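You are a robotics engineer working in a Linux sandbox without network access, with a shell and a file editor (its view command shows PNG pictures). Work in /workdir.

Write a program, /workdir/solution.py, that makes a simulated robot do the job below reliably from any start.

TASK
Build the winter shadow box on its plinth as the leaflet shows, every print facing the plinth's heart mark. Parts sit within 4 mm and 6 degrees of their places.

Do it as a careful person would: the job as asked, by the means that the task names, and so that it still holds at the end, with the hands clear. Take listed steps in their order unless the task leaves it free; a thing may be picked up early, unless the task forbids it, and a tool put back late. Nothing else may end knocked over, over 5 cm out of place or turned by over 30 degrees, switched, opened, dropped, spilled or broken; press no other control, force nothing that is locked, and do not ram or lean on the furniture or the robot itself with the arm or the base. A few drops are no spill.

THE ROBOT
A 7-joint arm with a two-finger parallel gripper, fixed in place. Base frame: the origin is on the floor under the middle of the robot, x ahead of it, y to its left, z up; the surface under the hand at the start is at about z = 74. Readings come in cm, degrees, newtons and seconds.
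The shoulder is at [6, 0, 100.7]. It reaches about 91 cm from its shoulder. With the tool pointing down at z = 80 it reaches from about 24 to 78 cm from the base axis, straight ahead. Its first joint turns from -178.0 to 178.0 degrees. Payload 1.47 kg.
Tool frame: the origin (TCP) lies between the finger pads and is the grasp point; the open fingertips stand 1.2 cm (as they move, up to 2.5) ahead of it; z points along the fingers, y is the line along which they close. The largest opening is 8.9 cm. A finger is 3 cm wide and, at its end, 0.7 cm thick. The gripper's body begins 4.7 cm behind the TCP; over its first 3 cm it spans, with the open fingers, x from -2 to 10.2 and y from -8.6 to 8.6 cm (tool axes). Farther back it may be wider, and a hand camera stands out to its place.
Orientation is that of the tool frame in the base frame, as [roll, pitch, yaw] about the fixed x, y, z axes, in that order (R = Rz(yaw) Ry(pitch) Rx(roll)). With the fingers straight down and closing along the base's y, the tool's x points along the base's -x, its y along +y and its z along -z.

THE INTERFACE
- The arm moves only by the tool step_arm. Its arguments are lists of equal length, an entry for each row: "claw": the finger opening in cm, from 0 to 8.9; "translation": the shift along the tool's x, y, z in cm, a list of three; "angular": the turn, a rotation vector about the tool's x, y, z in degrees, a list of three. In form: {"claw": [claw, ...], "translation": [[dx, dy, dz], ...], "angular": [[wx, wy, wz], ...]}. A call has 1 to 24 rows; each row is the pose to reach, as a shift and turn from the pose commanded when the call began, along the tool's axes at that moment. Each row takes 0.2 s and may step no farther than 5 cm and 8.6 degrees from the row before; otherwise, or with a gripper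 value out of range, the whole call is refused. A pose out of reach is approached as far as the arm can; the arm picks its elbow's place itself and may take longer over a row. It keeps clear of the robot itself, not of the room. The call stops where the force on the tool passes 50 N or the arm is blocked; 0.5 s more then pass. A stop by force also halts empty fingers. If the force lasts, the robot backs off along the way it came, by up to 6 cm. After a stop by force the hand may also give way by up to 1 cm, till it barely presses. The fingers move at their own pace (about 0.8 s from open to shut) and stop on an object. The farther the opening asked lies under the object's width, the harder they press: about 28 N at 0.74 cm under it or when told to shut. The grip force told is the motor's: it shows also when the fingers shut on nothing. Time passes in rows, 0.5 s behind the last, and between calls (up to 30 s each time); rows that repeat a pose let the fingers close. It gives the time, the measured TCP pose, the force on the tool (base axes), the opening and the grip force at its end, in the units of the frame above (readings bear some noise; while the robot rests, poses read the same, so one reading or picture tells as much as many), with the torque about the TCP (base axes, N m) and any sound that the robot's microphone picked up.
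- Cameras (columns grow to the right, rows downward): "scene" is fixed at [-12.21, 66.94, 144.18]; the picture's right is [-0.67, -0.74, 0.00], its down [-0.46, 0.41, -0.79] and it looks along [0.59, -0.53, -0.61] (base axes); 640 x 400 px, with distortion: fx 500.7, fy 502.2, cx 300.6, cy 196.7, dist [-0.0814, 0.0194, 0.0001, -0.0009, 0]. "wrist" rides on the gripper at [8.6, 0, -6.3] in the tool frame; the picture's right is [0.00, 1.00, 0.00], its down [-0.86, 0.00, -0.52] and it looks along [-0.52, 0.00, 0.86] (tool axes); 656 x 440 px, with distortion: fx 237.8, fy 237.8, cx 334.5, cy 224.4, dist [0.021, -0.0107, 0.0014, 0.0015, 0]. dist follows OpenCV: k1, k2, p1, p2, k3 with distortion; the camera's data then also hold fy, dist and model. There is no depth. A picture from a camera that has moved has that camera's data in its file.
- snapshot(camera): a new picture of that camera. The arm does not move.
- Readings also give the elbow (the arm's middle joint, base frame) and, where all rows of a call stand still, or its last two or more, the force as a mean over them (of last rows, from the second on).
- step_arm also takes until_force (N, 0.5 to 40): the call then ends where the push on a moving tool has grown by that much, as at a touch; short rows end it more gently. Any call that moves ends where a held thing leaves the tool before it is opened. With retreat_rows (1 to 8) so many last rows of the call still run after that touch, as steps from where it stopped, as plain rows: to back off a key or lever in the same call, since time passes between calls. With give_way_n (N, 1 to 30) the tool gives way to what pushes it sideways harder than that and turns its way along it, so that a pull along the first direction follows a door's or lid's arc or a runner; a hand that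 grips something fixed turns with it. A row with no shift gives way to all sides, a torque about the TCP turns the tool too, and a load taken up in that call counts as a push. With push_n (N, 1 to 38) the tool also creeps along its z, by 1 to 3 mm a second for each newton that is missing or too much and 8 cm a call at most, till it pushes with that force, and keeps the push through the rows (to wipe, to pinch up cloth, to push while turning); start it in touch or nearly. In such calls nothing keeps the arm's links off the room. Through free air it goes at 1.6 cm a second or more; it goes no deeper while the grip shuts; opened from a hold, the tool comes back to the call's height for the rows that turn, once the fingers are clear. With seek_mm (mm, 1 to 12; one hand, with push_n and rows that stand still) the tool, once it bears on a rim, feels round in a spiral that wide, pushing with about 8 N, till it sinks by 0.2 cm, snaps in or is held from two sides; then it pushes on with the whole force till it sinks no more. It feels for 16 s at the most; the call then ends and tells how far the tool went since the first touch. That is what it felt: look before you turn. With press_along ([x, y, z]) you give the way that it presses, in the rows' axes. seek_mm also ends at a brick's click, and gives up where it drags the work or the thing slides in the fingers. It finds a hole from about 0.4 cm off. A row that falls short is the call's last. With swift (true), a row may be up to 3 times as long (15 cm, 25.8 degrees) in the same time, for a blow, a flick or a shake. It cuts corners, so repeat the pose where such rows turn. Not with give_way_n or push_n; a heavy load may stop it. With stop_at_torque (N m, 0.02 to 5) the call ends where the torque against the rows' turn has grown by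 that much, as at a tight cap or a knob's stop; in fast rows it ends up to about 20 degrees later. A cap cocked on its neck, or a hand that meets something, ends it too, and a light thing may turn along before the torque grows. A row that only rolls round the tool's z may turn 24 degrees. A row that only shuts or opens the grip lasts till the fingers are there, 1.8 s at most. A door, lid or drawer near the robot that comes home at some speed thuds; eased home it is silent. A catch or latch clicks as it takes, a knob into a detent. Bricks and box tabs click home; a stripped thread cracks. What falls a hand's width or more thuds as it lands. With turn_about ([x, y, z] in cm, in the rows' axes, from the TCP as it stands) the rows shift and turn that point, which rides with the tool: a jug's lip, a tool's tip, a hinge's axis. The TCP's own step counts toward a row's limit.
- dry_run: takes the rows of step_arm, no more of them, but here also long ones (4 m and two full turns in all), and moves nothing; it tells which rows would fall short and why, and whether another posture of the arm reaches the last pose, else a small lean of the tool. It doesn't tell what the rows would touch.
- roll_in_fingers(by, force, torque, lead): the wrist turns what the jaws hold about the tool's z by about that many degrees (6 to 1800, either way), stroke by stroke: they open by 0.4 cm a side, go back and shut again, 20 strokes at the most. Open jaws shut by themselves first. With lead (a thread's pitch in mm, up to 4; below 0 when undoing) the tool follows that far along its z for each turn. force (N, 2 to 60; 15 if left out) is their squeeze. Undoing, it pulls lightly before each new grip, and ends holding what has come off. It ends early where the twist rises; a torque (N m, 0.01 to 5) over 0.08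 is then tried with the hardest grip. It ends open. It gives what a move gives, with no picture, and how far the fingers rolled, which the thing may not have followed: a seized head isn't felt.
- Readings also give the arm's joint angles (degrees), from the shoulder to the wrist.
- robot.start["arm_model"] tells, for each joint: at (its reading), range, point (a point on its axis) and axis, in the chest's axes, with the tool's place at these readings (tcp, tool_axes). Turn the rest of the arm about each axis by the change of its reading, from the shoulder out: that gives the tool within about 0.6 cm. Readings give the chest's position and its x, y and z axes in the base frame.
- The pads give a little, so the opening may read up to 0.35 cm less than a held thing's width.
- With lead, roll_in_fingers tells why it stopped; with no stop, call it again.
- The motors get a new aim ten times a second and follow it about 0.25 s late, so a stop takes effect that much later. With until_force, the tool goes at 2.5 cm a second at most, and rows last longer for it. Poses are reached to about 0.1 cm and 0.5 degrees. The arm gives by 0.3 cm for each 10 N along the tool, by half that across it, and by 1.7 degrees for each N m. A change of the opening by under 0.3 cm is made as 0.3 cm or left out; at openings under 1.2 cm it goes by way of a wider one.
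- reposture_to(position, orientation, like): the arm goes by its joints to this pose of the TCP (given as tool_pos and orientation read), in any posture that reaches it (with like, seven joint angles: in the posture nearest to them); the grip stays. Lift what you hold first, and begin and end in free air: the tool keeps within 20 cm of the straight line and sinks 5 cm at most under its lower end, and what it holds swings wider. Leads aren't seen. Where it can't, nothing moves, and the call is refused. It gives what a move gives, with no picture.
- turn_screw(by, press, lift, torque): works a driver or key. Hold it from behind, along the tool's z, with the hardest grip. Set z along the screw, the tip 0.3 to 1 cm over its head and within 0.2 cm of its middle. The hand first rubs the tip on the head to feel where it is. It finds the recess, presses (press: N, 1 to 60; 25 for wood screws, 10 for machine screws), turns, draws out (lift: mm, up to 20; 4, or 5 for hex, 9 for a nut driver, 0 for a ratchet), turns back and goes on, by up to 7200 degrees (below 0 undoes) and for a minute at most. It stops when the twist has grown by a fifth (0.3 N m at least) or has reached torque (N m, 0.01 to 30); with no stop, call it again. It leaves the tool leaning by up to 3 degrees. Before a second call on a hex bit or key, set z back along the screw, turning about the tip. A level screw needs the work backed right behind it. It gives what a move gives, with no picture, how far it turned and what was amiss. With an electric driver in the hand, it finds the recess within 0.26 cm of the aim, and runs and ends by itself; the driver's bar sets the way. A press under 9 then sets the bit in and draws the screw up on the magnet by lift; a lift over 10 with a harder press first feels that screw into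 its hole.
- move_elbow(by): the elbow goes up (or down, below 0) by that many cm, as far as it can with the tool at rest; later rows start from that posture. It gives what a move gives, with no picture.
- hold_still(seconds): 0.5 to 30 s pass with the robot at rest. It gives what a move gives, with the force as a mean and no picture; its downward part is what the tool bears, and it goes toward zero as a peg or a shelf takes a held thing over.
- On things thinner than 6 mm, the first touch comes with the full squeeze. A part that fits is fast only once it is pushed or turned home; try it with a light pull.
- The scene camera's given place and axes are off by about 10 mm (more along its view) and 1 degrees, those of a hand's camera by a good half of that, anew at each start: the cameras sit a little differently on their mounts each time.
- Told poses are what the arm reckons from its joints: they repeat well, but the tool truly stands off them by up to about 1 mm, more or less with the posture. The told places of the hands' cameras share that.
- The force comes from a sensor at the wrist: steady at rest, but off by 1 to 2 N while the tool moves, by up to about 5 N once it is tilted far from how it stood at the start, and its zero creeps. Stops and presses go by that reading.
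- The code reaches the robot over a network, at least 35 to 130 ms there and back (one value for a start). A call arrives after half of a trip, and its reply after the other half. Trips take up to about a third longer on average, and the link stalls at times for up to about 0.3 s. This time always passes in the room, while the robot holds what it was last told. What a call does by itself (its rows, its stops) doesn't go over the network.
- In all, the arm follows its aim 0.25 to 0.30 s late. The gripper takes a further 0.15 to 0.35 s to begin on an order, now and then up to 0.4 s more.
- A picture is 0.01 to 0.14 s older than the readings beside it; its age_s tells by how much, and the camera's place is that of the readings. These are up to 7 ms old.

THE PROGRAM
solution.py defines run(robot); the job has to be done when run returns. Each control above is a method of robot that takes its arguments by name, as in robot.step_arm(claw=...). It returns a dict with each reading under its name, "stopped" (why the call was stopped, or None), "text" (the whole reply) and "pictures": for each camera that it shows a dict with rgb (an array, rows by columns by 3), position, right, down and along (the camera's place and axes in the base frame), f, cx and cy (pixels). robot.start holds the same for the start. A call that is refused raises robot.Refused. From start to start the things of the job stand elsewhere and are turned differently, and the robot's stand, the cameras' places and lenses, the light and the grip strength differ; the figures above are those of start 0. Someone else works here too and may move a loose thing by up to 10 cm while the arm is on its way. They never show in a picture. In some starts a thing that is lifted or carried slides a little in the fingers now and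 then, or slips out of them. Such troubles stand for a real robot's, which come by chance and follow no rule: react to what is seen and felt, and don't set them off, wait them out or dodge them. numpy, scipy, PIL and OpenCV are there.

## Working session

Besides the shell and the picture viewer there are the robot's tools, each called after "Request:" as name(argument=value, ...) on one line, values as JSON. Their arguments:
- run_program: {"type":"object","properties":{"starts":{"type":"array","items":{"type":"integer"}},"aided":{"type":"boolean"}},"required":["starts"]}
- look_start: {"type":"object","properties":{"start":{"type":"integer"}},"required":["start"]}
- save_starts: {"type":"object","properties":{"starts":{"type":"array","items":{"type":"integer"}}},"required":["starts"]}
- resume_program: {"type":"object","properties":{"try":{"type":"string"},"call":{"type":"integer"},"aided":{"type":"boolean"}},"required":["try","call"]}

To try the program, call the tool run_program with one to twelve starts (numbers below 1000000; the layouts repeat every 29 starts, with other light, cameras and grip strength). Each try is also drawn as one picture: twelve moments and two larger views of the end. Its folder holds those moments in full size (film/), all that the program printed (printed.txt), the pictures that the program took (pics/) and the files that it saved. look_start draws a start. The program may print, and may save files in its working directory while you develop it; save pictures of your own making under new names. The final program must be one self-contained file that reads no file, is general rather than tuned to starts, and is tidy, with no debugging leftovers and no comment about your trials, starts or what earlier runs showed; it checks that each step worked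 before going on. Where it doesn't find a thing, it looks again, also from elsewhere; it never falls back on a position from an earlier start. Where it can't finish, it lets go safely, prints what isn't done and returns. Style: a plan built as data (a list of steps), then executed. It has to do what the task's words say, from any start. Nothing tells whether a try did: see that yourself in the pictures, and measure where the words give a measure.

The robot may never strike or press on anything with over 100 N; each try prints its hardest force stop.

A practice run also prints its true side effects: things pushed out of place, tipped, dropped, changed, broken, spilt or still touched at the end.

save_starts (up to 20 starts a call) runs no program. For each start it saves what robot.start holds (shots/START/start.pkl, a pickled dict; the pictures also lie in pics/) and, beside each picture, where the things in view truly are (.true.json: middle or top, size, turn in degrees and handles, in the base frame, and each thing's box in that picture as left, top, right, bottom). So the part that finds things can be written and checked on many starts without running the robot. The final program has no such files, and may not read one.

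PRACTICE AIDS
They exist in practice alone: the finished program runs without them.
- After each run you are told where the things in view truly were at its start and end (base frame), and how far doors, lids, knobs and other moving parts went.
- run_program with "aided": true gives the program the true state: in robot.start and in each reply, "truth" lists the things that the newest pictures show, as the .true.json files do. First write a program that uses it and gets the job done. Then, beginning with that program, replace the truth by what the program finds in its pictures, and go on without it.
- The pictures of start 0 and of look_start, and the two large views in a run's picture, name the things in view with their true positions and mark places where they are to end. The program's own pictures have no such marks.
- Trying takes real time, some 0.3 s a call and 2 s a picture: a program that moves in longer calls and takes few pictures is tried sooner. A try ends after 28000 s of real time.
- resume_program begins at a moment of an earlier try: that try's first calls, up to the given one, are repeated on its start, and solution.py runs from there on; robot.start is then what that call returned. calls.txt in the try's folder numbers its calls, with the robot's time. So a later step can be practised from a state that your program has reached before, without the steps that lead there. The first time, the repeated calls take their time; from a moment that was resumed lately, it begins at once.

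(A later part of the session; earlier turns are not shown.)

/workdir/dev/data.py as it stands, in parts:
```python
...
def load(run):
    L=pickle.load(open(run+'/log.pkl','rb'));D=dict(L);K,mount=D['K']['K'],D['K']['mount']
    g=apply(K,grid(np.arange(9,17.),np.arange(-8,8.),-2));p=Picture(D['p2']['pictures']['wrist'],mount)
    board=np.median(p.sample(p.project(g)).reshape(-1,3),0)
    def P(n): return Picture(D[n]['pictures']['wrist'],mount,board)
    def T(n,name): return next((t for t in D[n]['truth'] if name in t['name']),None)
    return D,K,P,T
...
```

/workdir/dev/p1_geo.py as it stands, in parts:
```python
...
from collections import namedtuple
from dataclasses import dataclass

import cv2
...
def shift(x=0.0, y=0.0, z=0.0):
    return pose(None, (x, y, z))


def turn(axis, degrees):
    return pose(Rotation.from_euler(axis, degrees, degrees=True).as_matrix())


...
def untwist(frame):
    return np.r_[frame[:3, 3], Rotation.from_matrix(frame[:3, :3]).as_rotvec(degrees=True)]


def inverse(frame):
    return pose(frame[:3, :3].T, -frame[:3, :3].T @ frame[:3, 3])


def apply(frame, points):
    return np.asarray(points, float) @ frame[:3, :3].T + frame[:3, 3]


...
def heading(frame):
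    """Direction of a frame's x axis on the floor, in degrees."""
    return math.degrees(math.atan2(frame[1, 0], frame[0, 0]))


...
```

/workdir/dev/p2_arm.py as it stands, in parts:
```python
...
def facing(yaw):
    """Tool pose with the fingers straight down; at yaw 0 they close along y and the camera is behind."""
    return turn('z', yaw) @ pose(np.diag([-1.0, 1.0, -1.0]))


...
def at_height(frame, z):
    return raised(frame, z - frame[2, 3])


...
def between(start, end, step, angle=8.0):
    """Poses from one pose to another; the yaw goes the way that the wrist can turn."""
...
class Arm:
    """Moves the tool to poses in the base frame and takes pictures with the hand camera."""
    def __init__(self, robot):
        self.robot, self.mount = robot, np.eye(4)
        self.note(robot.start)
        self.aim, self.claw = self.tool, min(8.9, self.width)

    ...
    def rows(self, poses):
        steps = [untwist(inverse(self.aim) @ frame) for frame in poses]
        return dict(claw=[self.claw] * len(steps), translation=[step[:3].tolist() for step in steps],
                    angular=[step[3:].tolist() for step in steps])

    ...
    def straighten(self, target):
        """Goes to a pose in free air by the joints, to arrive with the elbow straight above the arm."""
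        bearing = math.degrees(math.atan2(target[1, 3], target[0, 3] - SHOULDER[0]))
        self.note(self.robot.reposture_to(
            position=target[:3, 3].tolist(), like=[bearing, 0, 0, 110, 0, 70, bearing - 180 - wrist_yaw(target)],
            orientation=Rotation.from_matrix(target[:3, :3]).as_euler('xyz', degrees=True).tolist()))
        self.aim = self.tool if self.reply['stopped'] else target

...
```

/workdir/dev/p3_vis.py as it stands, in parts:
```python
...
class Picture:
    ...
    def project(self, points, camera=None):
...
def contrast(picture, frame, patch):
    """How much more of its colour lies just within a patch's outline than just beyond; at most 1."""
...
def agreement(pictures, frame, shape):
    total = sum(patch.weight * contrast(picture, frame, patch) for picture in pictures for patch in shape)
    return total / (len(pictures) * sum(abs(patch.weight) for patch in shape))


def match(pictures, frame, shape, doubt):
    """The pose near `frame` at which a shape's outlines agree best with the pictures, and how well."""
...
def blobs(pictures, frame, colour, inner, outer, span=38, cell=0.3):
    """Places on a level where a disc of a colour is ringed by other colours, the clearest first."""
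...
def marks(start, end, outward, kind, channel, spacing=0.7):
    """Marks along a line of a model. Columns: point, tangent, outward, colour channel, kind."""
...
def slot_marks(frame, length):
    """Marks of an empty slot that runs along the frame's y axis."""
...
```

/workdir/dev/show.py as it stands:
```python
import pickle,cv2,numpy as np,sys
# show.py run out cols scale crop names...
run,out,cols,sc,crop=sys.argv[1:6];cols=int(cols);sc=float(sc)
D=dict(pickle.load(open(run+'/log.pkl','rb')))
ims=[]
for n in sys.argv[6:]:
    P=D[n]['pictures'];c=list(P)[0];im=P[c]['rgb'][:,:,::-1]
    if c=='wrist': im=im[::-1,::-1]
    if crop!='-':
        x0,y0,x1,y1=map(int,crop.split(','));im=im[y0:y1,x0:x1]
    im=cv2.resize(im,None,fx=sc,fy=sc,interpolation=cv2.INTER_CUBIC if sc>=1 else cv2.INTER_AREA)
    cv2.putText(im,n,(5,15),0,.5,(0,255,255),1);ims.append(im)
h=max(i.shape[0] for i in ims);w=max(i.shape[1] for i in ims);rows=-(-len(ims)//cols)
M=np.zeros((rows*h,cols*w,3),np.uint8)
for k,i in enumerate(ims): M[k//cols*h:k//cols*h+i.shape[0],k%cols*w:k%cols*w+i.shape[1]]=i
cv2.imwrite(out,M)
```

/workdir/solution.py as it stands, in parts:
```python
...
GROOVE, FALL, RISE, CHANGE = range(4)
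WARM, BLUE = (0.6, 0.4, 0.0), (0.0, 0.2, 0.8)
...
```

```bash
cd /workdir; cat > dev/t4.py <<'E'
for f in('p1_geo','p3_vis','data'):exec(open(f'dev/{f}.py').read())
WHITE=Colour(.1,-.015,.04,-.6,1);FLAME=Colour(.24,-.44,.075,-.3,.25);WOOD=Colour(.33,-.27,.1,-.9,.1)
def disc(r,z,n=16): a=np.arange(n)*2*np.pi/n;return np.c_[r*np.cos(a),r*np.sin(a),np.full(n,z)]
def box(a,b): return np.array([[x,y,z] for x in(a[0],b[0]) for y in(a[1],b[1]) for z in(a[2],b[2])],float)
HB=float(sys.argv[1]) if len(sys.argv)>1 else 1.3
LIGHT=[Patch(np.vstack([disc(1.85,-1.5),disc(1.85,HB)]),WHITE),Patch(np.vstack([disc(.2,1.5,8),disc(.36,2.0,8),disc(.08,3,8)]),FLAME,weight=.7)]
LID=[Patch(box((-6.3,-7.45,.9),(6.3,7.45,1.3)),WHITE),Patch(box((-.9,-4.5,1.3),(.9,4.5,2.8)),WOOD,weight=.7)]
def find_light(pics,c):
    F,q=match(pics,shift(*c),LIGHT[:1],[1,1,.7,0,0,0])
    H=[F]+[F@turn('z',a)@turn('y',t) for t in(28,60,90) for a in range(0,360,20)]
    H.sort(key=lambda f:-agreement(pics,f,LIGHT))
    return max((match(pics,f,LIGHT,[.6,.6,.6,20,20,0]) for f in H[:2]),key=lambda r:r[1])
def find_lid(pics,c):
    F=max((shift(*c)@shift(x,y,-1.3)@turn('z',a) for a in range(0,180,10) for x,y in((0,0),(1,0),(-1,0),(0,1),(0,-1))),key=lambda f:agreement(pics,f,LID))
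    F,q=match(pics,F,LID,[1.5,1.5,0,0,0,10])
    return match(pics,F,LID,[.5,.5,.5,5,5,3])
if __name__=='__main__':
  for run in sorted(glob.glob('runs/013*')):
    D,K,P,T=load(run);S=[P('s%d'%k) for k in range(4)];t0=time.time()
    t=T('t1','tea');B=blobs(S,K@shift(z=-.6),WHITE,1.5,2.7);print(run,len(B),B[0]-t['centre'],apply(inverse(K),B[1:4])[:,:2].round().tolist())
    F,q=find_light([P('t%d'%k) for k in range(3)],B[0]);print('  light',apply(F,[0,0,.75])-t['centre'],round(math.degrees(math.acos(F[2,2])),1),t['tilt'],F[:3,2],round(q,2),np.array([contrast(P('t%d'%k),F,p) for p in LIGHT for k in range(3)]),'survey',np.array([find_light(S,b)[1] for b in B[:3]]))
    t=T('l1','lid');c=np.array(t['centre'])+[.5,1.3,-.1]
    F,q=find_lid([P('l%d'%k) for k in range(3)],c);print('  lid',apply(F,[0,0,1.4])-t['centre'],round(math.degrees(math.acos(F[2,2])),1),t['tilt'],round((heading(F)-t['yaw'])%180-90,1),round(q,2),round(time.time()-t0,1))
E
python3 dev/t4.py 1.3; python3 dev/t4.py 1.15 | grep light
```

```text
runs/013_start15 22 [-0.49  0.54  0.59] [[-11.0, -23.0], [1.0, -20.0], [-14.0, -15.0]]
  light [0.16 0.06 0.09] 83.7 90 [0.99 0.03 0.11] 0.53 [0.63 0.66 0.75 0.18 0.37 0.41] survey [0.33 0.17 0.17]
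  lid [ 0.03 -0.04  0.  ] 0.2 0 -0.1 0.7 3.4
runs/013_start18 22 [-0.81 -0.31  0.54] [[-9.0, -26.0], [-0.0, -22.0], [-15.0, -15.0]]
  light [0.09 0.01 0.03] 85.0 90 [1.   0.02 0.09] 0.54 [0.65 0.7  0.76 0.2  0.32 0.39] survey [0.3  0.18 0.17]
  lid [ 0.01  0.04 -0.07] 0.3 0 0.2 0.69 3.4
runs/013_start20 25 [-0.81 -0.03 -0.44] [[-7.0, -25.0], [2.0, -25.0], [2.0, -13.0]]
  light [-0.04 -0.09 -0.09] 25.6 27 [0.43 0.01 0.9 ] 0.66 [0.67 0.62 0.75 0.67 0.58 0.69] survey [0.54 0.19 0.2 ]
  lid [-0.03 -0.05 -0.04] 0.5 0 0.0 0.72 3.6
runs/013_start23 23 [ 0.09  0.16 -0.93] [[-11.0, -28.0], [-4.0, -31.0], [-10.0, -18.0]]
  light [-0.02  0.01 -0.09] 1.1 0 [0.02 0.01 1.  ] 0.58 [0.53 0.63 0.59 0.47 0.56 0.69] survey [0.51 0.14 0.19]
  lid [ 0.02  0.07 -0.14] 6.2 6 -0.7 0.71 3.2
runs/013_start24 28 [-0.33  0.14 -0.88] [[-3.0, -31.0], [-11.0, -24.0], [-7.0, -27.0]]
  light [-0.07  0.02 -0.06] 2.7 0 [0.05 0.01 1.  ] 0.58 [0.64 0.65 0.64 0.41 0.46 0.6 ] survey [0.39 0.17 0.17]
  lid [-0.02  0.01 -0.05] 0.6 0 -0.0 0.69 3.2
runs/013_start5 24 [ 0.72  0.11 -0.45] [[5.0, -25.0], [-6.0, -22.0], [7.0, -16.0]]
  light [ 0.02  0.01 -0.12] 25.9 28 [-0.44  0.01  0.9 ] 0.69 [0.74 0.65 0.66 0.72 0.63 0.71] survey [0.44 0.17 0.16]
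  lid [ 0.06 -0.05 -0.04] 0.5 0 0.2 0.7 3.1
  light [0.23 0.06 0.12] 86.3 90 [1.   0.02 0.06] 0.55 [0.64 0.69 0.76 0.19 0.38 0.42] survey [0.34 0.17 0.17]
  light [0.16 0.02 0.04] 87.9 90 [1.   0.01 0.04] 0.55 [0.67 0.72 0.77 0.21 0.34 0.4 ] survey [0.31 0.18 0.18]
  light [-0.01 -0.08 -0.03] 24.3 27 [0.41 0.02 0.91] 0.66 [0.68 0.62 0.73 0.64 0.56 0.67] survey [0.54 0.19 0.2 ]
  light [-0.03  0.01 -0.05] 1.9 0 [0.03 0.01 1.  ] 0.56 [0.51 0.61 0.56 0.47 0.54 0.67] survey [0.5  0.15 0.19]
  light [-0.08  0.   -0.02] 3.7 0 [0.06 0.02 1.  ] 0.57 [0.64 0.63 0.61 0.41 0.46 0.6 ] survey [0.38 0.17 0.16]
  light [-0.01  0.01 -0.06] 24.6 28 [-0.42  0.02  0.91] 0.67 [0.71 0.65 0.64 0.71 0.59 0.7 ] survey [0.44 0.16 0.16]
```

```bash
cd /workdir; cat > dev/t7.py <<'E'
sys_argv=1;import sys;sys.argv=['x','1.25']
src=open('dev/t4.py').read().split("if __name__")[0];exec(src)
ims=[]
rng=np.random.default_rng(0)
for run in sorted(glob.glob('runs/012*')):
    D,K,P,T=load(run)
    for n,name,S,dz,doubt in(('tl_pre','tea',LIGHT,-.75,[.6,.6,.05,0,0,0]),('tea light_hover','tea',LIGHT,-.75,[.5,.5,.5,4,4,0]),('tl_done','tea',LIGHT,-.75,[.2,.2,.7,4,4,0]),('lid_low','lid',LID,-1.4,[.5,.5,.3,3,3,3]),('lid_hover','lid',LID,-1.4,[.5,.5,.5,3,3,3]),('lid_done','lid',LID,-1.4,[.5,.5,.5,3,3,3])):
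        if n not in D or not T(n,name): continue
        t=T(n,name);F0=shift(*t['centre'])@turn('z',t['yaw']+90)@shift(z=dz);p=P(n)
        F,q=match([p],F0@shift(*rng.uniform(-.3,.3,2)),S,doubt);print(run[9:],n,untwist(inverse(F0)@F)[:3],F[:2,2]*57,round(heading(inverse(F0)@F),1),t['tilt'],round(q,2))
        if run[-2:] in('t0','11','22'):
            im=p.rgb[...,::-1].astype(np.uint8).copy()
            for pa in S: cv2.polylines(im,[(cv2.convexHull(p.project(apply(F,pa.points)).astype(np.float32))*16).astype(np.int32)],True,(255,0,0),1,cv2.LINE_AA,4)
            ims.append(cv2.resize(im[::-1,::-1],None,fx=.5,fy=.5,interpolation=cv2.INTER_AREA))
while len(ims)%6: ims.append(ims[0]*0)
cv2.imwrite('v/a.png',np.vstack([np.hstack(ims[k:k+6]) for k in range(0,len(ims),6)]))
E
python3 dev/t7.py | sort -k2,3 -s
```

```text
start0 lid_done [ 0.05  0.04 -0.13] [-0.09 -0.02] 0.2 0 0.71
start11 lid_done [ 0.03  0.   -0.04] [-0.13 -0.54] -0.3 0 0.7
start2 lid_done [ 0.03 -0.   -0.2 ] [-0.27  0.38] -0.3 0 0.71
start3 lid_done [ 0.04 -0.05 -0.14] [-0.36 -0.27] -0.1 0 0.7
start6 lid_done [ 0.04  0.02 -0.12] [-0.2  -0.32] -0.0 0 0.7
start22 lid_done [-0.05 -0.01 -0.09] [-0.05  0.02] 0.2 0 0.74
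start26 lid_done [-0.05  0.01 -0.02] [-0.43  0.  ] 0.1 0 0.68
start1 lid_done [-0.06  0.04  0.01] [-0.01  0.4 ] 0.1 0 0.7
start11 lid_hover [ 0.07 -0.02 -0.17] [-0.29 -0.53] -0.1 0 0.65
start2 lid_hover [ 0.01 -0.02 -0.21] [-0.33  0.58] -0.2 0 0.65
start3 lid_hover [ 0.04  0.05 -0.2 ] [-0.01 -0.08] 0.4 0 0.67
start0 lid_hover [-0.05 -0.01 -0.08] [ 0.48 -0.15] 0.3 0 0.68
start26 lid_hover [-0.05 -0.07 -0.05] [-0.03 -0.67] 0.5 0 0.59
start1 lid_hover [-0.07  0.01  0.01] [-0.13  0.36] 0.3 0 0.64
start6 lid_hover [-0.07  0.13 -0.07] [ 3.83 -2.66] 0.2 5 0.63
start22 lid_hover [-0.1  -0.11 -0.04] [-3.1  -2.55] -0.2 5 0.68
start26 lid_low [-0.01 -0.07 -0.04] [-0.12 -0.5 ] -0.3 0 0.7
start3 lid_low [-0.02  0.02 -0.14] [-0.14 -0.1 ] 0.5 0 0.73
start11 lid_low [-0.03 -0.01 -0.05] [ 0.09 -0.26] -0.7 0 0.74
start2 lid_low [-0.04 -0.01 -0.13] [0.1  0.16] -0.3 0 0.74
start0 lid_low [-0.06 -0.   -0.11] [-0.04 -0.31] -0.3 0 0.75
start1 lid_low [-0.06  0.06  0.04] [-0.11  0.1 ] 0.4 0 0.73
start22 lid_low [-0.11 -0.19 -0.11] [-4.39 -3.75] 0.1 6 0.74
start6 lid_low [-0.11  0.02 -0.09] [-2.04 -4.97] 0.2 5 0.72
start0 tea light_hover [-0.15  0.13 -0.13] [ 1.4  -0.93] -0.0 0 0.26
start1 tea light_hover [ 0.19 -0.03  0.01] [0.46 1.49] -0.0 0 0.3
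start11 tea light_hover [-0.12  0.06 -0.13] [-0.2  1.2] -0.0 0 0.25
start2 tea light_hover [ 0.09  0.01 -0.21] [0.3  3.59] 0.1 0 0.22
start22 tea light_hover [ 0.24  0.03 -0.08] [0.4  1.53] 0.0 0 0.25
start3 tea light_hover [ 0.05  0.11 -0.21] [-0.83  2.73] -0.0 0 0.26
start6 tea light_hover [ 0.13 -0.11 -0.08] [ 0.86 -0.12] 0.0 0 0.25
start1 tl_done [ 0.38  0.03 -0.13] [8.99 0.54] -0.2 0 0.61
start22 tl_done [ 0.32  0.03 -0.  ] [ 8.93 -1.55] -0.2 0 0.59
start6 tl_done [-0.02 -0.03  0.09] [ 4.91 -0.93] 0.1 0 0.59
start3 tl_done [-0.08  0.25 -0.12] [ 7.84 -0.29] 0.2 0 0.6
start0 tl_done [-0.09  0.29 -0.1 ] [ 9.39 -0.42] 0.1 0 0.59
start11 tl_done [-0.23  0.15 -0.01] [ 8.81 -0.97] 0.3 0 0.58
start2 tl_done [0.12 0.21 0.07] [10.37 -1.61] -0.5 0 0.56
start26 tl_pre [ 0.03 -0.05  0.01] [0. 0.] -0.0 0 0.57
start3 tl_pre [ 0.04 -0.12 -0.01] [0. 0.] -0.0 0 0.61
start0 tl_pre [-0.01 -0.02 -0.  ] [0. 0.] 0.0 0 0.63
start1 tl_pre [-0.01 -0.07 -0.  ] [0. 0.] -0.0 0 0.61
start11 tl_pre [-0.02 -0.01  0.  ] [0. 0.] 0.0 0 0.62
start2 tl_pre [-0.04  0.01 -0.  ] [0. 0.] 0.0 0 0.6
start22 tl_pre [-0.04 -0.02  0.01] [0. 0.] 0.0 0 0.5
start6 tl_pre [-0.08  0.08 -0.  ] [0. 0.] -0.0 0 0.63
```

View /workdir/v/a.png

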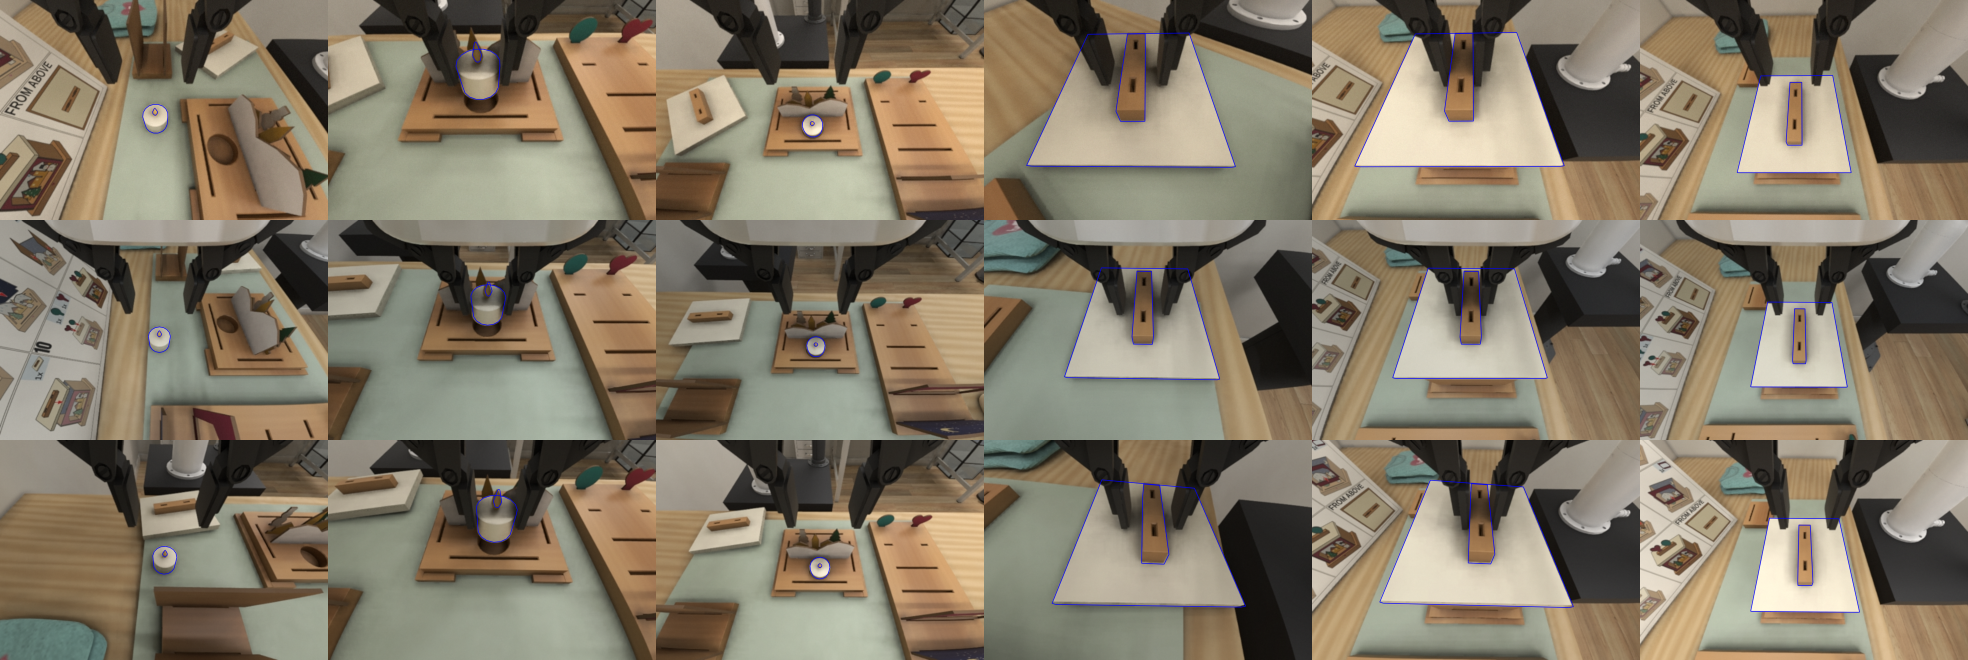

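```bash
cd /workdir; grep -rh "fall short" runs/00*/printed.txt runs/00*/out.txt 2>/dev/null | cut -c1-400 | sort | uniq -c | sort -rn | head -8; grep -n "dry_run" dev/*.py | head; python3 -c "
import pickle;s=pickle.load(open('shots/0/start.pkl','rb'));print(s['arm_model'])" | cut -c1-1500; cat runs/012_start22/out.txt | head -60
```

```text
{'at': [39.95, 1.63, 1.92, 102.35, -0.04, 76.02, -138.1], 'range': [[-175.0, 175.0], [-116.0, 118.0], [-175.0, 175.0], [-3.0, 181.0], [-175.0, 175.0], [-95.0, 178.0], [-175.0, 175.0]], 'point': [[6.0, 0.0, 0.0], [6.0, 0.0, 0.0], [6.64, 0.54, 29.29], [10.55, 4.04, 29.14], [36.7, 27.47, 28.38], [36.7, 27.47, 28.38], [42.35, 32.54, 18.68]], 'axis': [[0.0, 0.0, 1.0], [-0.6421, 0.7666, 0.0], [0.0218, 0.0183, 0.9996], [-0.6673, 0.7448, 0.001], [0.7226, 0.6477, -0.2416], [-0.6674, 0.7447, 0.0003], [-0.0003, 0.0002, -1.0]], 'slides': [False, False, False, False, False, False, False], 'tcp': [42.35, 32.54, 3.7], 'tool_axes': [[-1.0, 0.0005, 0.0003], [0.0005, 1.0, 0.0002], [-0.0003, 0.0002, -1.0]]}
K [36.18 17.04 76.99  0.    0.   -0.13] 0.9957627118644068 [ 0.6  -0.04  0.33 -0.48  0.24 -0.68]
snowman lean 0 (array([-0.01, -0.05,  2.71]), 0)
snowman 0.31 0.31 (array([-0.05, -0.04,  1.87]), 0) (array([-0.03, -0.04,  1.91]), 1)
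  seat 1.33 [ 0.03 -0.99] [ 0.03 -0.03  0.34] [1.1 0.5 3.2]
  end (array([ 0.03, -0.05,  2.71]), 0) -14.6
fir tree lean 0 (array([-0.03, -0.05,  2.91]), 0)
fir tree 0.27 0.27 (array([-0.04, -0.01,  1.74]), 0) (array([-0.02,  0.04,  1.72]), 0)
  seat 1.3 [-1.31] [-0.02 -0.04 -0.01] [0.8 0.3 0.3]
  end (array([ 0.02, -0.05,  2.91]), 0) -8.5
village panel lean 0 (array([-0.02, -0.04,  3.41]), 0)
village panel 0.31 0.27 (array([ 0.26, -0.05,  1.36]), 0) (array([ 0.26, -0.01,  1.38]), 0)
  seat 1.32 [-1.29] [-0.03 -0.06  0.03] [ 0.5 -0.1  1. ]
  end (array([-0.08, -0.04,  3.41]), 0) -12.2
snowy hills panel lean 0 (array([-0.02, -0.03,  3.61]), 0)
snowy hills panel 0.31 0.27 (array([-2.22,  0.  ,  3.51]), 1) (array([-2.16,  0.02,  3.49]), 0)
  seat 1.94 [-1.3] [-0.01  0.02  0.64] [0.3 0.2 0.9]
  end (array([ 0.02, -0.04,  3.61]), 0) -11.6
tea light 3.67 3.67 (array([-0.02, -0.03,  1.68]), 0) (array([0.02, 0.03, 1.72]), 0)
  tl -0.1765924907131904
{'name': 'battery tea light', 'centre': [39.4, 17.0, 77.9], 'size': [3.7, 3.7, 4.5], 'yaw': 63.0, 'tilt': 0, 'foot_top_z': [75.6, 80.1]}
night sky panel lean 0 (array([-0.02, -0.01,  5.21]), 0)
night sky panel 0.27 0.27 (array([-0.05,  0.  ,  3.86]), 0) (array([-0.  ,  0.01,  3.82]), 0)
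  seat 1.32 [-0.32 -1.3 ] [0.02 0.02 0.02] [-0.9 -0.4  3.4]
  end (array([ 0.02, -0.03,  5.21]), 0) -14.2
side wall lean 0 (array([ 0.07, -0.02,  5.21]), 0)
side wall 0.27 0.27 (array([0.02, 0.04, 4.42]), 0) (array([-0.01,  0.02,  4.48]), 0)
  seat 1.3 [-1.31] [-0.02  0.02 -0.01] [0.2 0.  0.8]
  end (array([-0.01,  0.01,  5.21]), 0) 3.3
side wall lean 0 (array([ 0.07, -0.01,  5.21]), 0)
side wall 0.27 0.27 (array([0.  , 0.06, 4.42]), 0) (array([ 0.05, -0.02,  4.48]), 0)
  seat 1.31 [-0.31 -1.33] [ 0.03 -0.   -0.02] [ 0.6 -0.1  2.8]
  end (array([-0.01,  0.04,  5.21]), 0) -8.9
window frame lean 0 (array([-0.22, -0.02,  5.21]), 3)
window frame 0.27 0.27 (array([-0.05,  0.  ,  4.04]), 0) (array([ 0.07, -0.03,  4.02]), 5)
  seat 1.32 [-0.34 -0.77] [0.04 0.   0.55] [0.5 0.5 3.2]
  end (array([-0.08,  0.05,  5.21]), 0) -16.0
  j [25.4, -40.6, -54.0, 174.9, -49.7, 43.5, -79.2]
lid 1.87 1.84 (array([0.01, 0.07, 2.73]), 5) (array([ 0.05, -0.  ,  2.77]), 5)
  lid 0.32055482091215026
{'name': 'shadow box lid', 'centre': [36.1, 17.1, 86.5], 'size': [14.9, 12.6, 2.8], 'yaw': 90.0, 'tilt': 0, 'foot_top_z': [85.1, 87.9]}
host [-0.08  0.06 10.91 -0.   -0.    0.  ] [-0.04  0.05 10.91 -0.   -0.    0.35] 0.6341463414634146
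heart topper lean 0 (array([-0.03, -0.06,  2.51]), 0)
heart topper 0.27 0.27 (array([-0.1 , -0.04,  1.97]), 1) (array([-0.03,  0.01,  2.04]), 1)
  seat 1.33 [-1.28] [0.01 0.01 0.05] [-0.1 -0.2  0.8]
  end (array([-0.03, -0.09,  2.5 ]), 0) -17.5
round topper lean 0 (array([-0.01, -0.06,  2.51]), 0)
round topper 0.27 0.31 (array([-0.08, -0.06,  1.92]), 0) (array([-0.09, -0.02,  1.87]), 0)
  seat 1.29 [-1.3] [ 0.04  0.02 -0.01] [ 0.  -0.2  1. ]
  end (array([ 0.05, -0.09,  2.5 ]), 1) -21.3
```

```bash
cd /workdir; sed -i 's/return Picture(self.robot.snapshot(camera=.wrist.)\[.pictures.\]\[.wrist.\], self.mount, self.tool)/return Picture(self.robot.snapshot(camera='"'wrist'"')['"'pictures'"']['"'wrist'"'], self.mount, self.board)/; s/self.robot, self.mount = robot, np.eye(4)/self.robot, self.mount, self.board = robot, np.eye(4), None/' dev/p2_arm.py
cat dev/p1_geo.py dev/p2_arm.py > solution.py; cat >> solution.py <<'E'

def run(robot):
    a=Arm(robot)
    a.straighten(shift(40,22,94)@facing(-90));a.claw=5.5
    for k,T in enumerate([shift(50,10,80)@facing(-90),shift(90,10,80)@facing(-90),shift(20,0,80)@facing(-90),shift(58,15,80)@facing(0),shift(58,15,80)@facing(10),shift(58,15,80)@facing(20),shift(26,22,79)@turn('y',-50)@facing(-180),shift(49,22,79)@turn('x',50)@facing(-90),shift(64,32,79)@turn('x',-50)@facing(-270)]):
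        ps=between(a.aim,at_height(T,94),15,30)+[T]
        r=robot.dry_run(**a.rows(ps));print(k,len(ps),{k:v for k,v in r.items() if k not in('text','truth','pictures')} if k<2 else r['would fall short'])
E
```

```text
(no output)
```

Request:
run_program(starts=[0], aided=true)

```text
start 0: the program crashed; ended at 3 s after 5 calls; force stops 0; side effects: none; picture: runs/014_start0/film.png
truly, at the start (base frame, cm): night sky panel middle [51.7, 36.5, 80.5], turned -90.0 degrees; snowy hills panel middle [43.2, 36.5, 78.9], turned -90.0 degrees; village panel middle [38.7, 36.5, 78.7], turned -90.0 degrees; fir tree middle [33.2, 40.5, 78.2], turned -90.0 degrees; snowman middle [33.2, 32.5, 78.0], turned -90.0 degrees; side wall middle [46.7, -2.5, 80.5], turned -90.0 degrees; side wall middle [51.7, -2.5, 80.5], turned -90.0 degrees; window frame middle [47.5, 36.5, 80.5], turned -90.0 degrees; heart topper middle [27.7, 40.5, 77.8], turned -90.0 degrees; round topper middle [27.7, 32.5, 77.8], turned -90.0 degrees; battery tea light middle [48.3, 12.3, 77.3], turned 78.0 degrees; shadow box lid middle [34.2, -6.6, 76.4], turned 38.0 degrees; shadow box kit board middle [39.2, 17.0, 75.3], turned -90.0 degrees; slotted plinth middle [36.2, 17.0, 76.0], turned -90.0 degrees; shadow box leaflet middle [69.2, 24.5, 87.3], turned -93.0 degrees; yellow t-shirt middle [61.4, 58.3, 77.7], its own corners (two of the hem, then the upper outer ends) [[62.8, 53.4, 74.5], [56.8, 55.2, 74.6], [52.7, 58.1, 74.5], [62.7, 61.8, 74.6]], the middle of its top edge [56.8, 56.5, 79.1], 18% lying open
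truly, at the end (base frame, cm): night sky panel middle [51.7, 36.5, 80.5], turned -90.0 degrees; snowy hills panel middle [43.2, 36.5, 78.9], turned -90.0 degrees; village panel middle [38.7, 36.5, 78.7], turned -90.0 degrees; fir tree middle [33.2, 40.5, 78.2], turned -90.0 degrees; snowman middle [33.2, 32.5, 78.0], turned -90.0 degrees; side wall middle [46.7, -2.5, 80.5], turned -90.0 degrees; side wall middle [51.7, -2.5, 80.5], turned -90.0 degrees; window frame middle [47.5, 36.5, 80.5], turned -90.0 degrees; heart topper middle [27.7, 40.5, 77.8], turned -90.0 degrees; round topper middle [27.7, 32.5, 77.8], turned -90.0 degrees; battery tea light middle [48.3, 12.3, 77.3], turned 78.0 degrees; shadow box lid middle [34.2, -6.6, 76.4], turned 38.0 degrees; shadow box kit board middle [39.2, 17.0, 75.3], turned -90.0 degrees; slotted plinth middle [36.2, 17.0, 76.0], turned -90.0 degrees; shadow box leaflet middle [69.2, 24.5, 87.3], turned -93.0 degrees; yellow t-shirt middle [61.4, 58.3, 77.7], its own corners (two of the hem, then the upper outer ends) [[62.8, 53.4, 74.5], [56.8, 55.2, 74.6], [52.7, 58.1, 74.5], [62.7, 61.8, 74.6]], the middle of its top edge [56.8, 56.5, 79.1], 18% lying open
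0 3 {'stopped': None, 'every row is in reach': ''}
1 5 {'stopped': None, 'would fall short': 'row 3, 4, 5 (row 3: the arm is stretched; short by 3.0 cm and 0.0 degrees; no clear posture reaches the last pose from here)'}
2 3 row 2, 3 (row 2: the arm would meet the robot's body; short by 2.8 cm and 0.0 degrees; no clear posture reaches the last pose from here; it does with the tool turned by [0.0, 15.0, 0.0] degrees about the base axes)
Traceback (most recent call last):
  File "solution.py", line 196, in run
    r=robot.dry_run(**a.rows(ps));print(k,len(ps),{k:v for k,v in r.items() if k not in('text','truth','pictures')} if k<2 else r['would fall short'])
                                                                                                                                ~^^^^^^^^^^^^^^^^^^^^
KeyError: 'would fall short'
```

```bash
cd /workdir
cat > dev/p4_kit.py <<'E'


# ---------------------------------------------------------------- the kit
# The kit's frame lies in the middle of the plinth's top, with x pointing away from the heart mark.
# A panel's frame lies in the middle of its foot, with z up and its print facing along -x.

PLINTH_HEIGHT = 77.0
BOARD_TOP, TABLE_TOP, RACK_TOP = -2.0, -3.0, -0.4
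TAB, THICKNESS = 1.3, 0.3
WHITE = Colour(0.1, -0.015, 0.04, -0.6, 1.0)
SNOW = Colour(0.14, 0.0, 0.06, -0.9, 1.0)
YELLOW = Colour(0.24, -0.44, 0.075, -0.3, 0.25)
OCHRE = Colour(0.45, -0.92, 0.22, -1.6, 0.0)
WOOD = Colour(0.33, -0.27, 0.1, -0.9, 0.1)
BROWN = Colour(0.34, -0.3, 0.1, -1.6, -0.7)
GREEN = Colour(-0.25, -0.3, 0.18, -1.7, -0.4)
TEAL = Colour(-0.55, -0.02, 0.2, -2.0, -0.5)
NAVY = Colour(0.0, 0.5, 0.2, -2.6, -0.9)
RED = Colour(0.95, 0.22, 0.25, -2.6, -0.8)


def mirrored(half):
    return tuple(half) + tuple((-y, z) for y, z in reversed(half))


@dataclass(frozen=True, eq=False)
class Panel:
    """A flat part that stands in a slot by its tab."""
    name: str
    colour: Colour
    outline: tuple              # (y, z), beginning at a corner of the tab
    station: tuple              # where the rack holds it
    slot: tuple                 # x, y and turn of its slot, in the plinth or in the lid's handle
    grip: tuple                 # y and z of the fingertips on it
    route: tuple                # way points of its foot
    opening: float = 1.6        # of the fingers on their way down
    beside: float = 0.7         # where, across the slot, its tab is set down first
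    tipped: float = 0.0         # how far it is tipped back as it goes in
    window: tuple = ()
    on_lid: bool = False

    @property
    def shape(self):
        return [Patch(np.array([(0, y, max(z, TAB)) for y, z in corners]), self.colour, True, weight)
                for corners, weight in ((self.outline, 1.0), (self.window, -1.0)) if corners]

    @property
    def bounds(self):
        ys, zs = zip(*self.outline)
        return (-THICKNESS / 2, min(ys), 0), (THICKNESS / 2, max(ys), max(zs))

    @property
    def slot_frame(self):
        return shift(*self.slot[:2]) @ turn('z', self.slot[2])

    @property
    def slot_length(self):
        return 2 * self.outline[0][0] + 0.15


SNOWMAN = Panel(
    'snowman', SNOW,
    mirrored([(0.8, 0), (0.8, TAB), (1.05, TAB), (1.1, 2.6), (0.6, 3.6), (0.7, 4.3), (0.45, 4.7), (0.45, 5.4)]),
    (-3, 15.5), (-3.4, -3.4, 0), (0, 2.2), ((-3, 15.5, 6), (-2.7, -3.4, 6)))
FIR_TREE = Panel(
    'fir tree', GREEN,
    mirrored([(0.6, 0), (0.6, TAB), (0.8, TAB), (0.8, 1.8), (1.5, 1.8), (0.6, 4.0), (0.05, 5.7)]),
    (-3, 23.5), (-3.4, 3.4, 0), (0, 2.2), ((-3, 23.5, 6), (-2.7, 3.4, 6)))
VILLAGE = Panel(
    'village', OCHRE,
    ((4, 0), (4, TAB), (6, TAB), (5.5, 3.2), (4.3, 4.2), (3, 3.4), (1.5, 4.9), (0, 3.6), (-0.1, 4.8), (-0.8, 6.7),
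     (-1.5, 4.8), (-1.5, 2.1), (-2.3, 2.1), (-2.3, 3.1), (-3.8, 4.2), (-5.3, 3.1), (-6, TAB), (-4, TAB), (-4, 0)),
    (2.5, 19.5), (-1.4, 0, 0), (-0.3, 2.3), ((2.5, 19.5, 6), (-0.7, 0, 6)))
HILLS = Panel(
    'snowy hills', SNOW,
    ((4.5, 0), (4.5, TAB), (6, TAB), (6, 5.8), (4.5, 6.7), (3, 7.1), (1.2, 6.2), (-0.5, 4.4), (-2, 5.4),
     (-4.2, 5.8), (-6, 5.1), (-6, TAB), (-4.5, TAB), (-4.5, 0)),
    (7, 19.5), (0.6, 0, 0), (2.6, 5.05), ((7, 19.5, 6), (1.3, 0, 6)), opening=1.2)
SKY = Panel(
    'night sky', NAVY, mirrored([(5, 0), (5, TAB), (6.5, TAB), (6.5, 10.3)]),
    (15.5, 19.5), (5.6, 0, 0), (0, 6.6), ((15.5, 19.5, 3), (15.5, 6, 4.5), (6.4, 0, 4.5)), opening=2.0, beside=0.8)
WALL_OUTLINE = mirrored([(3.5, 0), (3.5, TAB), (5.75, TAB), (5.75, 10.3)])
LEFT_WALL = Panel(
    'left wall', BROWN, WALL_OUTLINE,
    (10.5, -19.5), (0, 6.75, -90), (0, 7.2), ((10.5, -19.5, 12), (0, 7.55, 12)), opening=2.0, beside=-0.8)
RIGHT_WALL = Panel(
    'right wall', BROWN, WALL_OUTLINE,
    (15.5, -19.5), (0, -6.75, -90), (0, 7.2), ((15.5, -19.5, 12), (0, -7.55, 12)), opening=2.0, beside=0.8)
FRAME = Panel(
    'window frame', RED, mirrored([(5.5, 0), (5.5, TAB), (6.5, TAB), (6.5, 10.3)]),
    (11.3, 19.5), (-5.6, 0, 0), (0, 6.8), ((11.3, 19.5, 3), (-6.8, 19.5, 5), (-6.8, 0, 4.5)),
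    opening=2.4, beside=-0.8, tipped=-5.0, window=mirrored([(5.5, 2.6), (5.5, 7.3), (4, 8.3)]))
HEART = Panel(
    'heart topper', RED,
    mirrored([(0.6, 0), (0.6, TAB), (0.75, 2.2), (1.7, 3.1), (2, 3.9), (1.75, 4.6), (1.1, 4.9), (0.05, 4.4)]),
    (-8.5, 23.5), (0, 2.4, 0), (0, 2.0), ((-8.5, 23.5, 15), (0, 2.4, 15)), beside=0.58, on_lid=True)
ROUND = Panel(
    'round topper', TEAL,
    mirrored([(0.6, 0), (0.6, TAB), (0.85, 1.7), (1.55, 2.3), (1.8, 3.2), (1.55, 4.1), (0.9, 4.75), (0.05, 5)]),
    (-8.5, 15.5), (0, -2.4, 0), (0, 2.0), ((-8.5, 15.5, 15), (-5, -2.4, 15), (0, -2.4, 15)),
    beside=0.58, on_lid=True)
PANELS = (SNOWMAN, FIR_TREE, VILLAGE, HILLS, SKY, LEFT_WALL, RIGHT_WALL, FRAME, HEART, ROUND)
PLINTH_SLOTS = [(panel.slot_frame, panel.slot_length) for panel in PANELS if not panel.on_lid]


@dataclass(frozen=True, eq=False)
class Loose:
    """A white part that may lie anywhere about the board."""
    name: str
    shape: tuple
    bounds: tuple
    blob: tuple                 # radius that is white, radius beyond which it isn't
    attitudes: tuple            # the ways that it may lie
    doubt: tuple
    seat: np.ndarray            # where it belongs


# The tea light's frame lies in the middle of its body, the lid's in the middle of its plate's top.
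LIGHT_RADIUS, LIGHT_FOOT, WELL_DEPTH = 1.85, 1.4, 1.35
LIGHT_TOP = Patch(circle(LIGHT_RADIUS, 1.35), WHITE)
FLAME = Patch(np.vstack([circle(0.2, 1.6), circle(0.36, 2.1), circle(0.08, 3.1)]), YELLOW, weight=0.7)
TEA_LIGHT = Loose(
    'tea light', (Patch(np.vstack([circle(LIGHT_RADIUS, -LIGHT_FOOT), LIGHT_TOP.points]), WHITE), FLAME),
    ((-1.85, -1.85, -LIGHT_FOOT), (1.85, 1.85, 3.1)), (1.5, 2.7),
    (shift(), *(turn('z', way) @ turn('y', lean) for lean in (30, 60, 90) for way in range(0, 360, 20))),
    (0.7, 0.7, 0.7, 20, 20, 0), shift(3.2, 0, LIGHT_FOOT - WELL_DEPTH))
HANDLE_TOP, HANDLE_WIDTH, LID_PLUG = 1.5, 1.8, 0.9
LID = Loose(
    'lid', (Patch(corners_of((-6.3, -7.45, -0.4), (6.3, 7.45, 0)), WHITE),
            Patch(corners_of((-0.9, -4.5, 0), (0.9, 4.5, HANDLE_TOP)), WOOD, weight=0.7)),
    ((-6.3, -7.45, -1.3), (6.3, 7.45, HANDLE_TOP)), (6.0, 9.5),
    tuple(turn('z', way) for way in range(-90, 90, 10)), (1.5, 1.5, 0.5, 5, 5, 8), shift(z=9.4))
HANDLE_MARKS = np.vstack(
    [slot_marks(topper.slot_frame, topper.slot_length) for topper in (HEART, ROUND)]
    + [marks((side * 0.9, -4.4, 0), (side * 0.9, 4.4, 0), (side, 0, 0), RISE, BLUE) for side in (-1, 1)]
    + [marks((-0.8, -4.5, 0), (0.8, -4.5, 0), (0, -1, 0), RISE, BLUE, 0.3)])

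# The table, the board, the plinth in its nest and the two racks, as opposite corners.
FIXTURES = (((-60, -70, -9), (60, 70, TABLE_TOP)), ((-12, -28, -9), (18, 28, BOARD_TOP)), ((-8, -9.2, -9), (8, 9.2, 0)),
            ((-11, 12.5, -9), (18, 26.5, RACK_TOP)), ((8.5, -24, -9), (17.5, -15, RACK_TOP)))
E
python3 - <<'E'
s=open('/workdir/dev/p1_geo.py').read()
s=s.replace("from dataclasses import dataclass\n","from contextlib import suppress\nfrom dataclasses import dataclass\n")
s=s.rstrip()+'''


def tilt(frame):
    """Angle between a frame's z axis and the vertical, up or down, in degrees."""
    return math.degrees(math.acos(min(1.0, abs(frame[2, 2]))))


def circle(radius, z, count=16):
    angles = np.arange(count) * 2 * np.pi / count
    return np.c_[radius * np.cos(angles), radius * np.sin(angles), np.full(count, z)]


def corners_of(low, high):
    return np.array([(x, y, z) for x in (low[0], high[0]) for y in (low[1], high[1]) for z in (low[2], high[2])], float)


def gaps(points, boxes):
    """Distance of each point from the nearest box; a box is a frame and two opposite corners in it."""
    nearest = np.full(len(points), np.inf)
    for frame, low, high in boxes:
        local = apply(inverse(frame), points)
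        nearest = np.minimum(nearest, np.linalg.norm(local - np.clip(local, low, high), axis=1))
    return nearest
'''
open('/workdir/dev/p1_geo.py','w').write(s)
E
python3 dev/show.py runs/012_start0 v/a.png 3 0.8 - top p2 "night sky panel_rim" "side wall_rim" "window frame_rim" end
```

```text
(no output)
```

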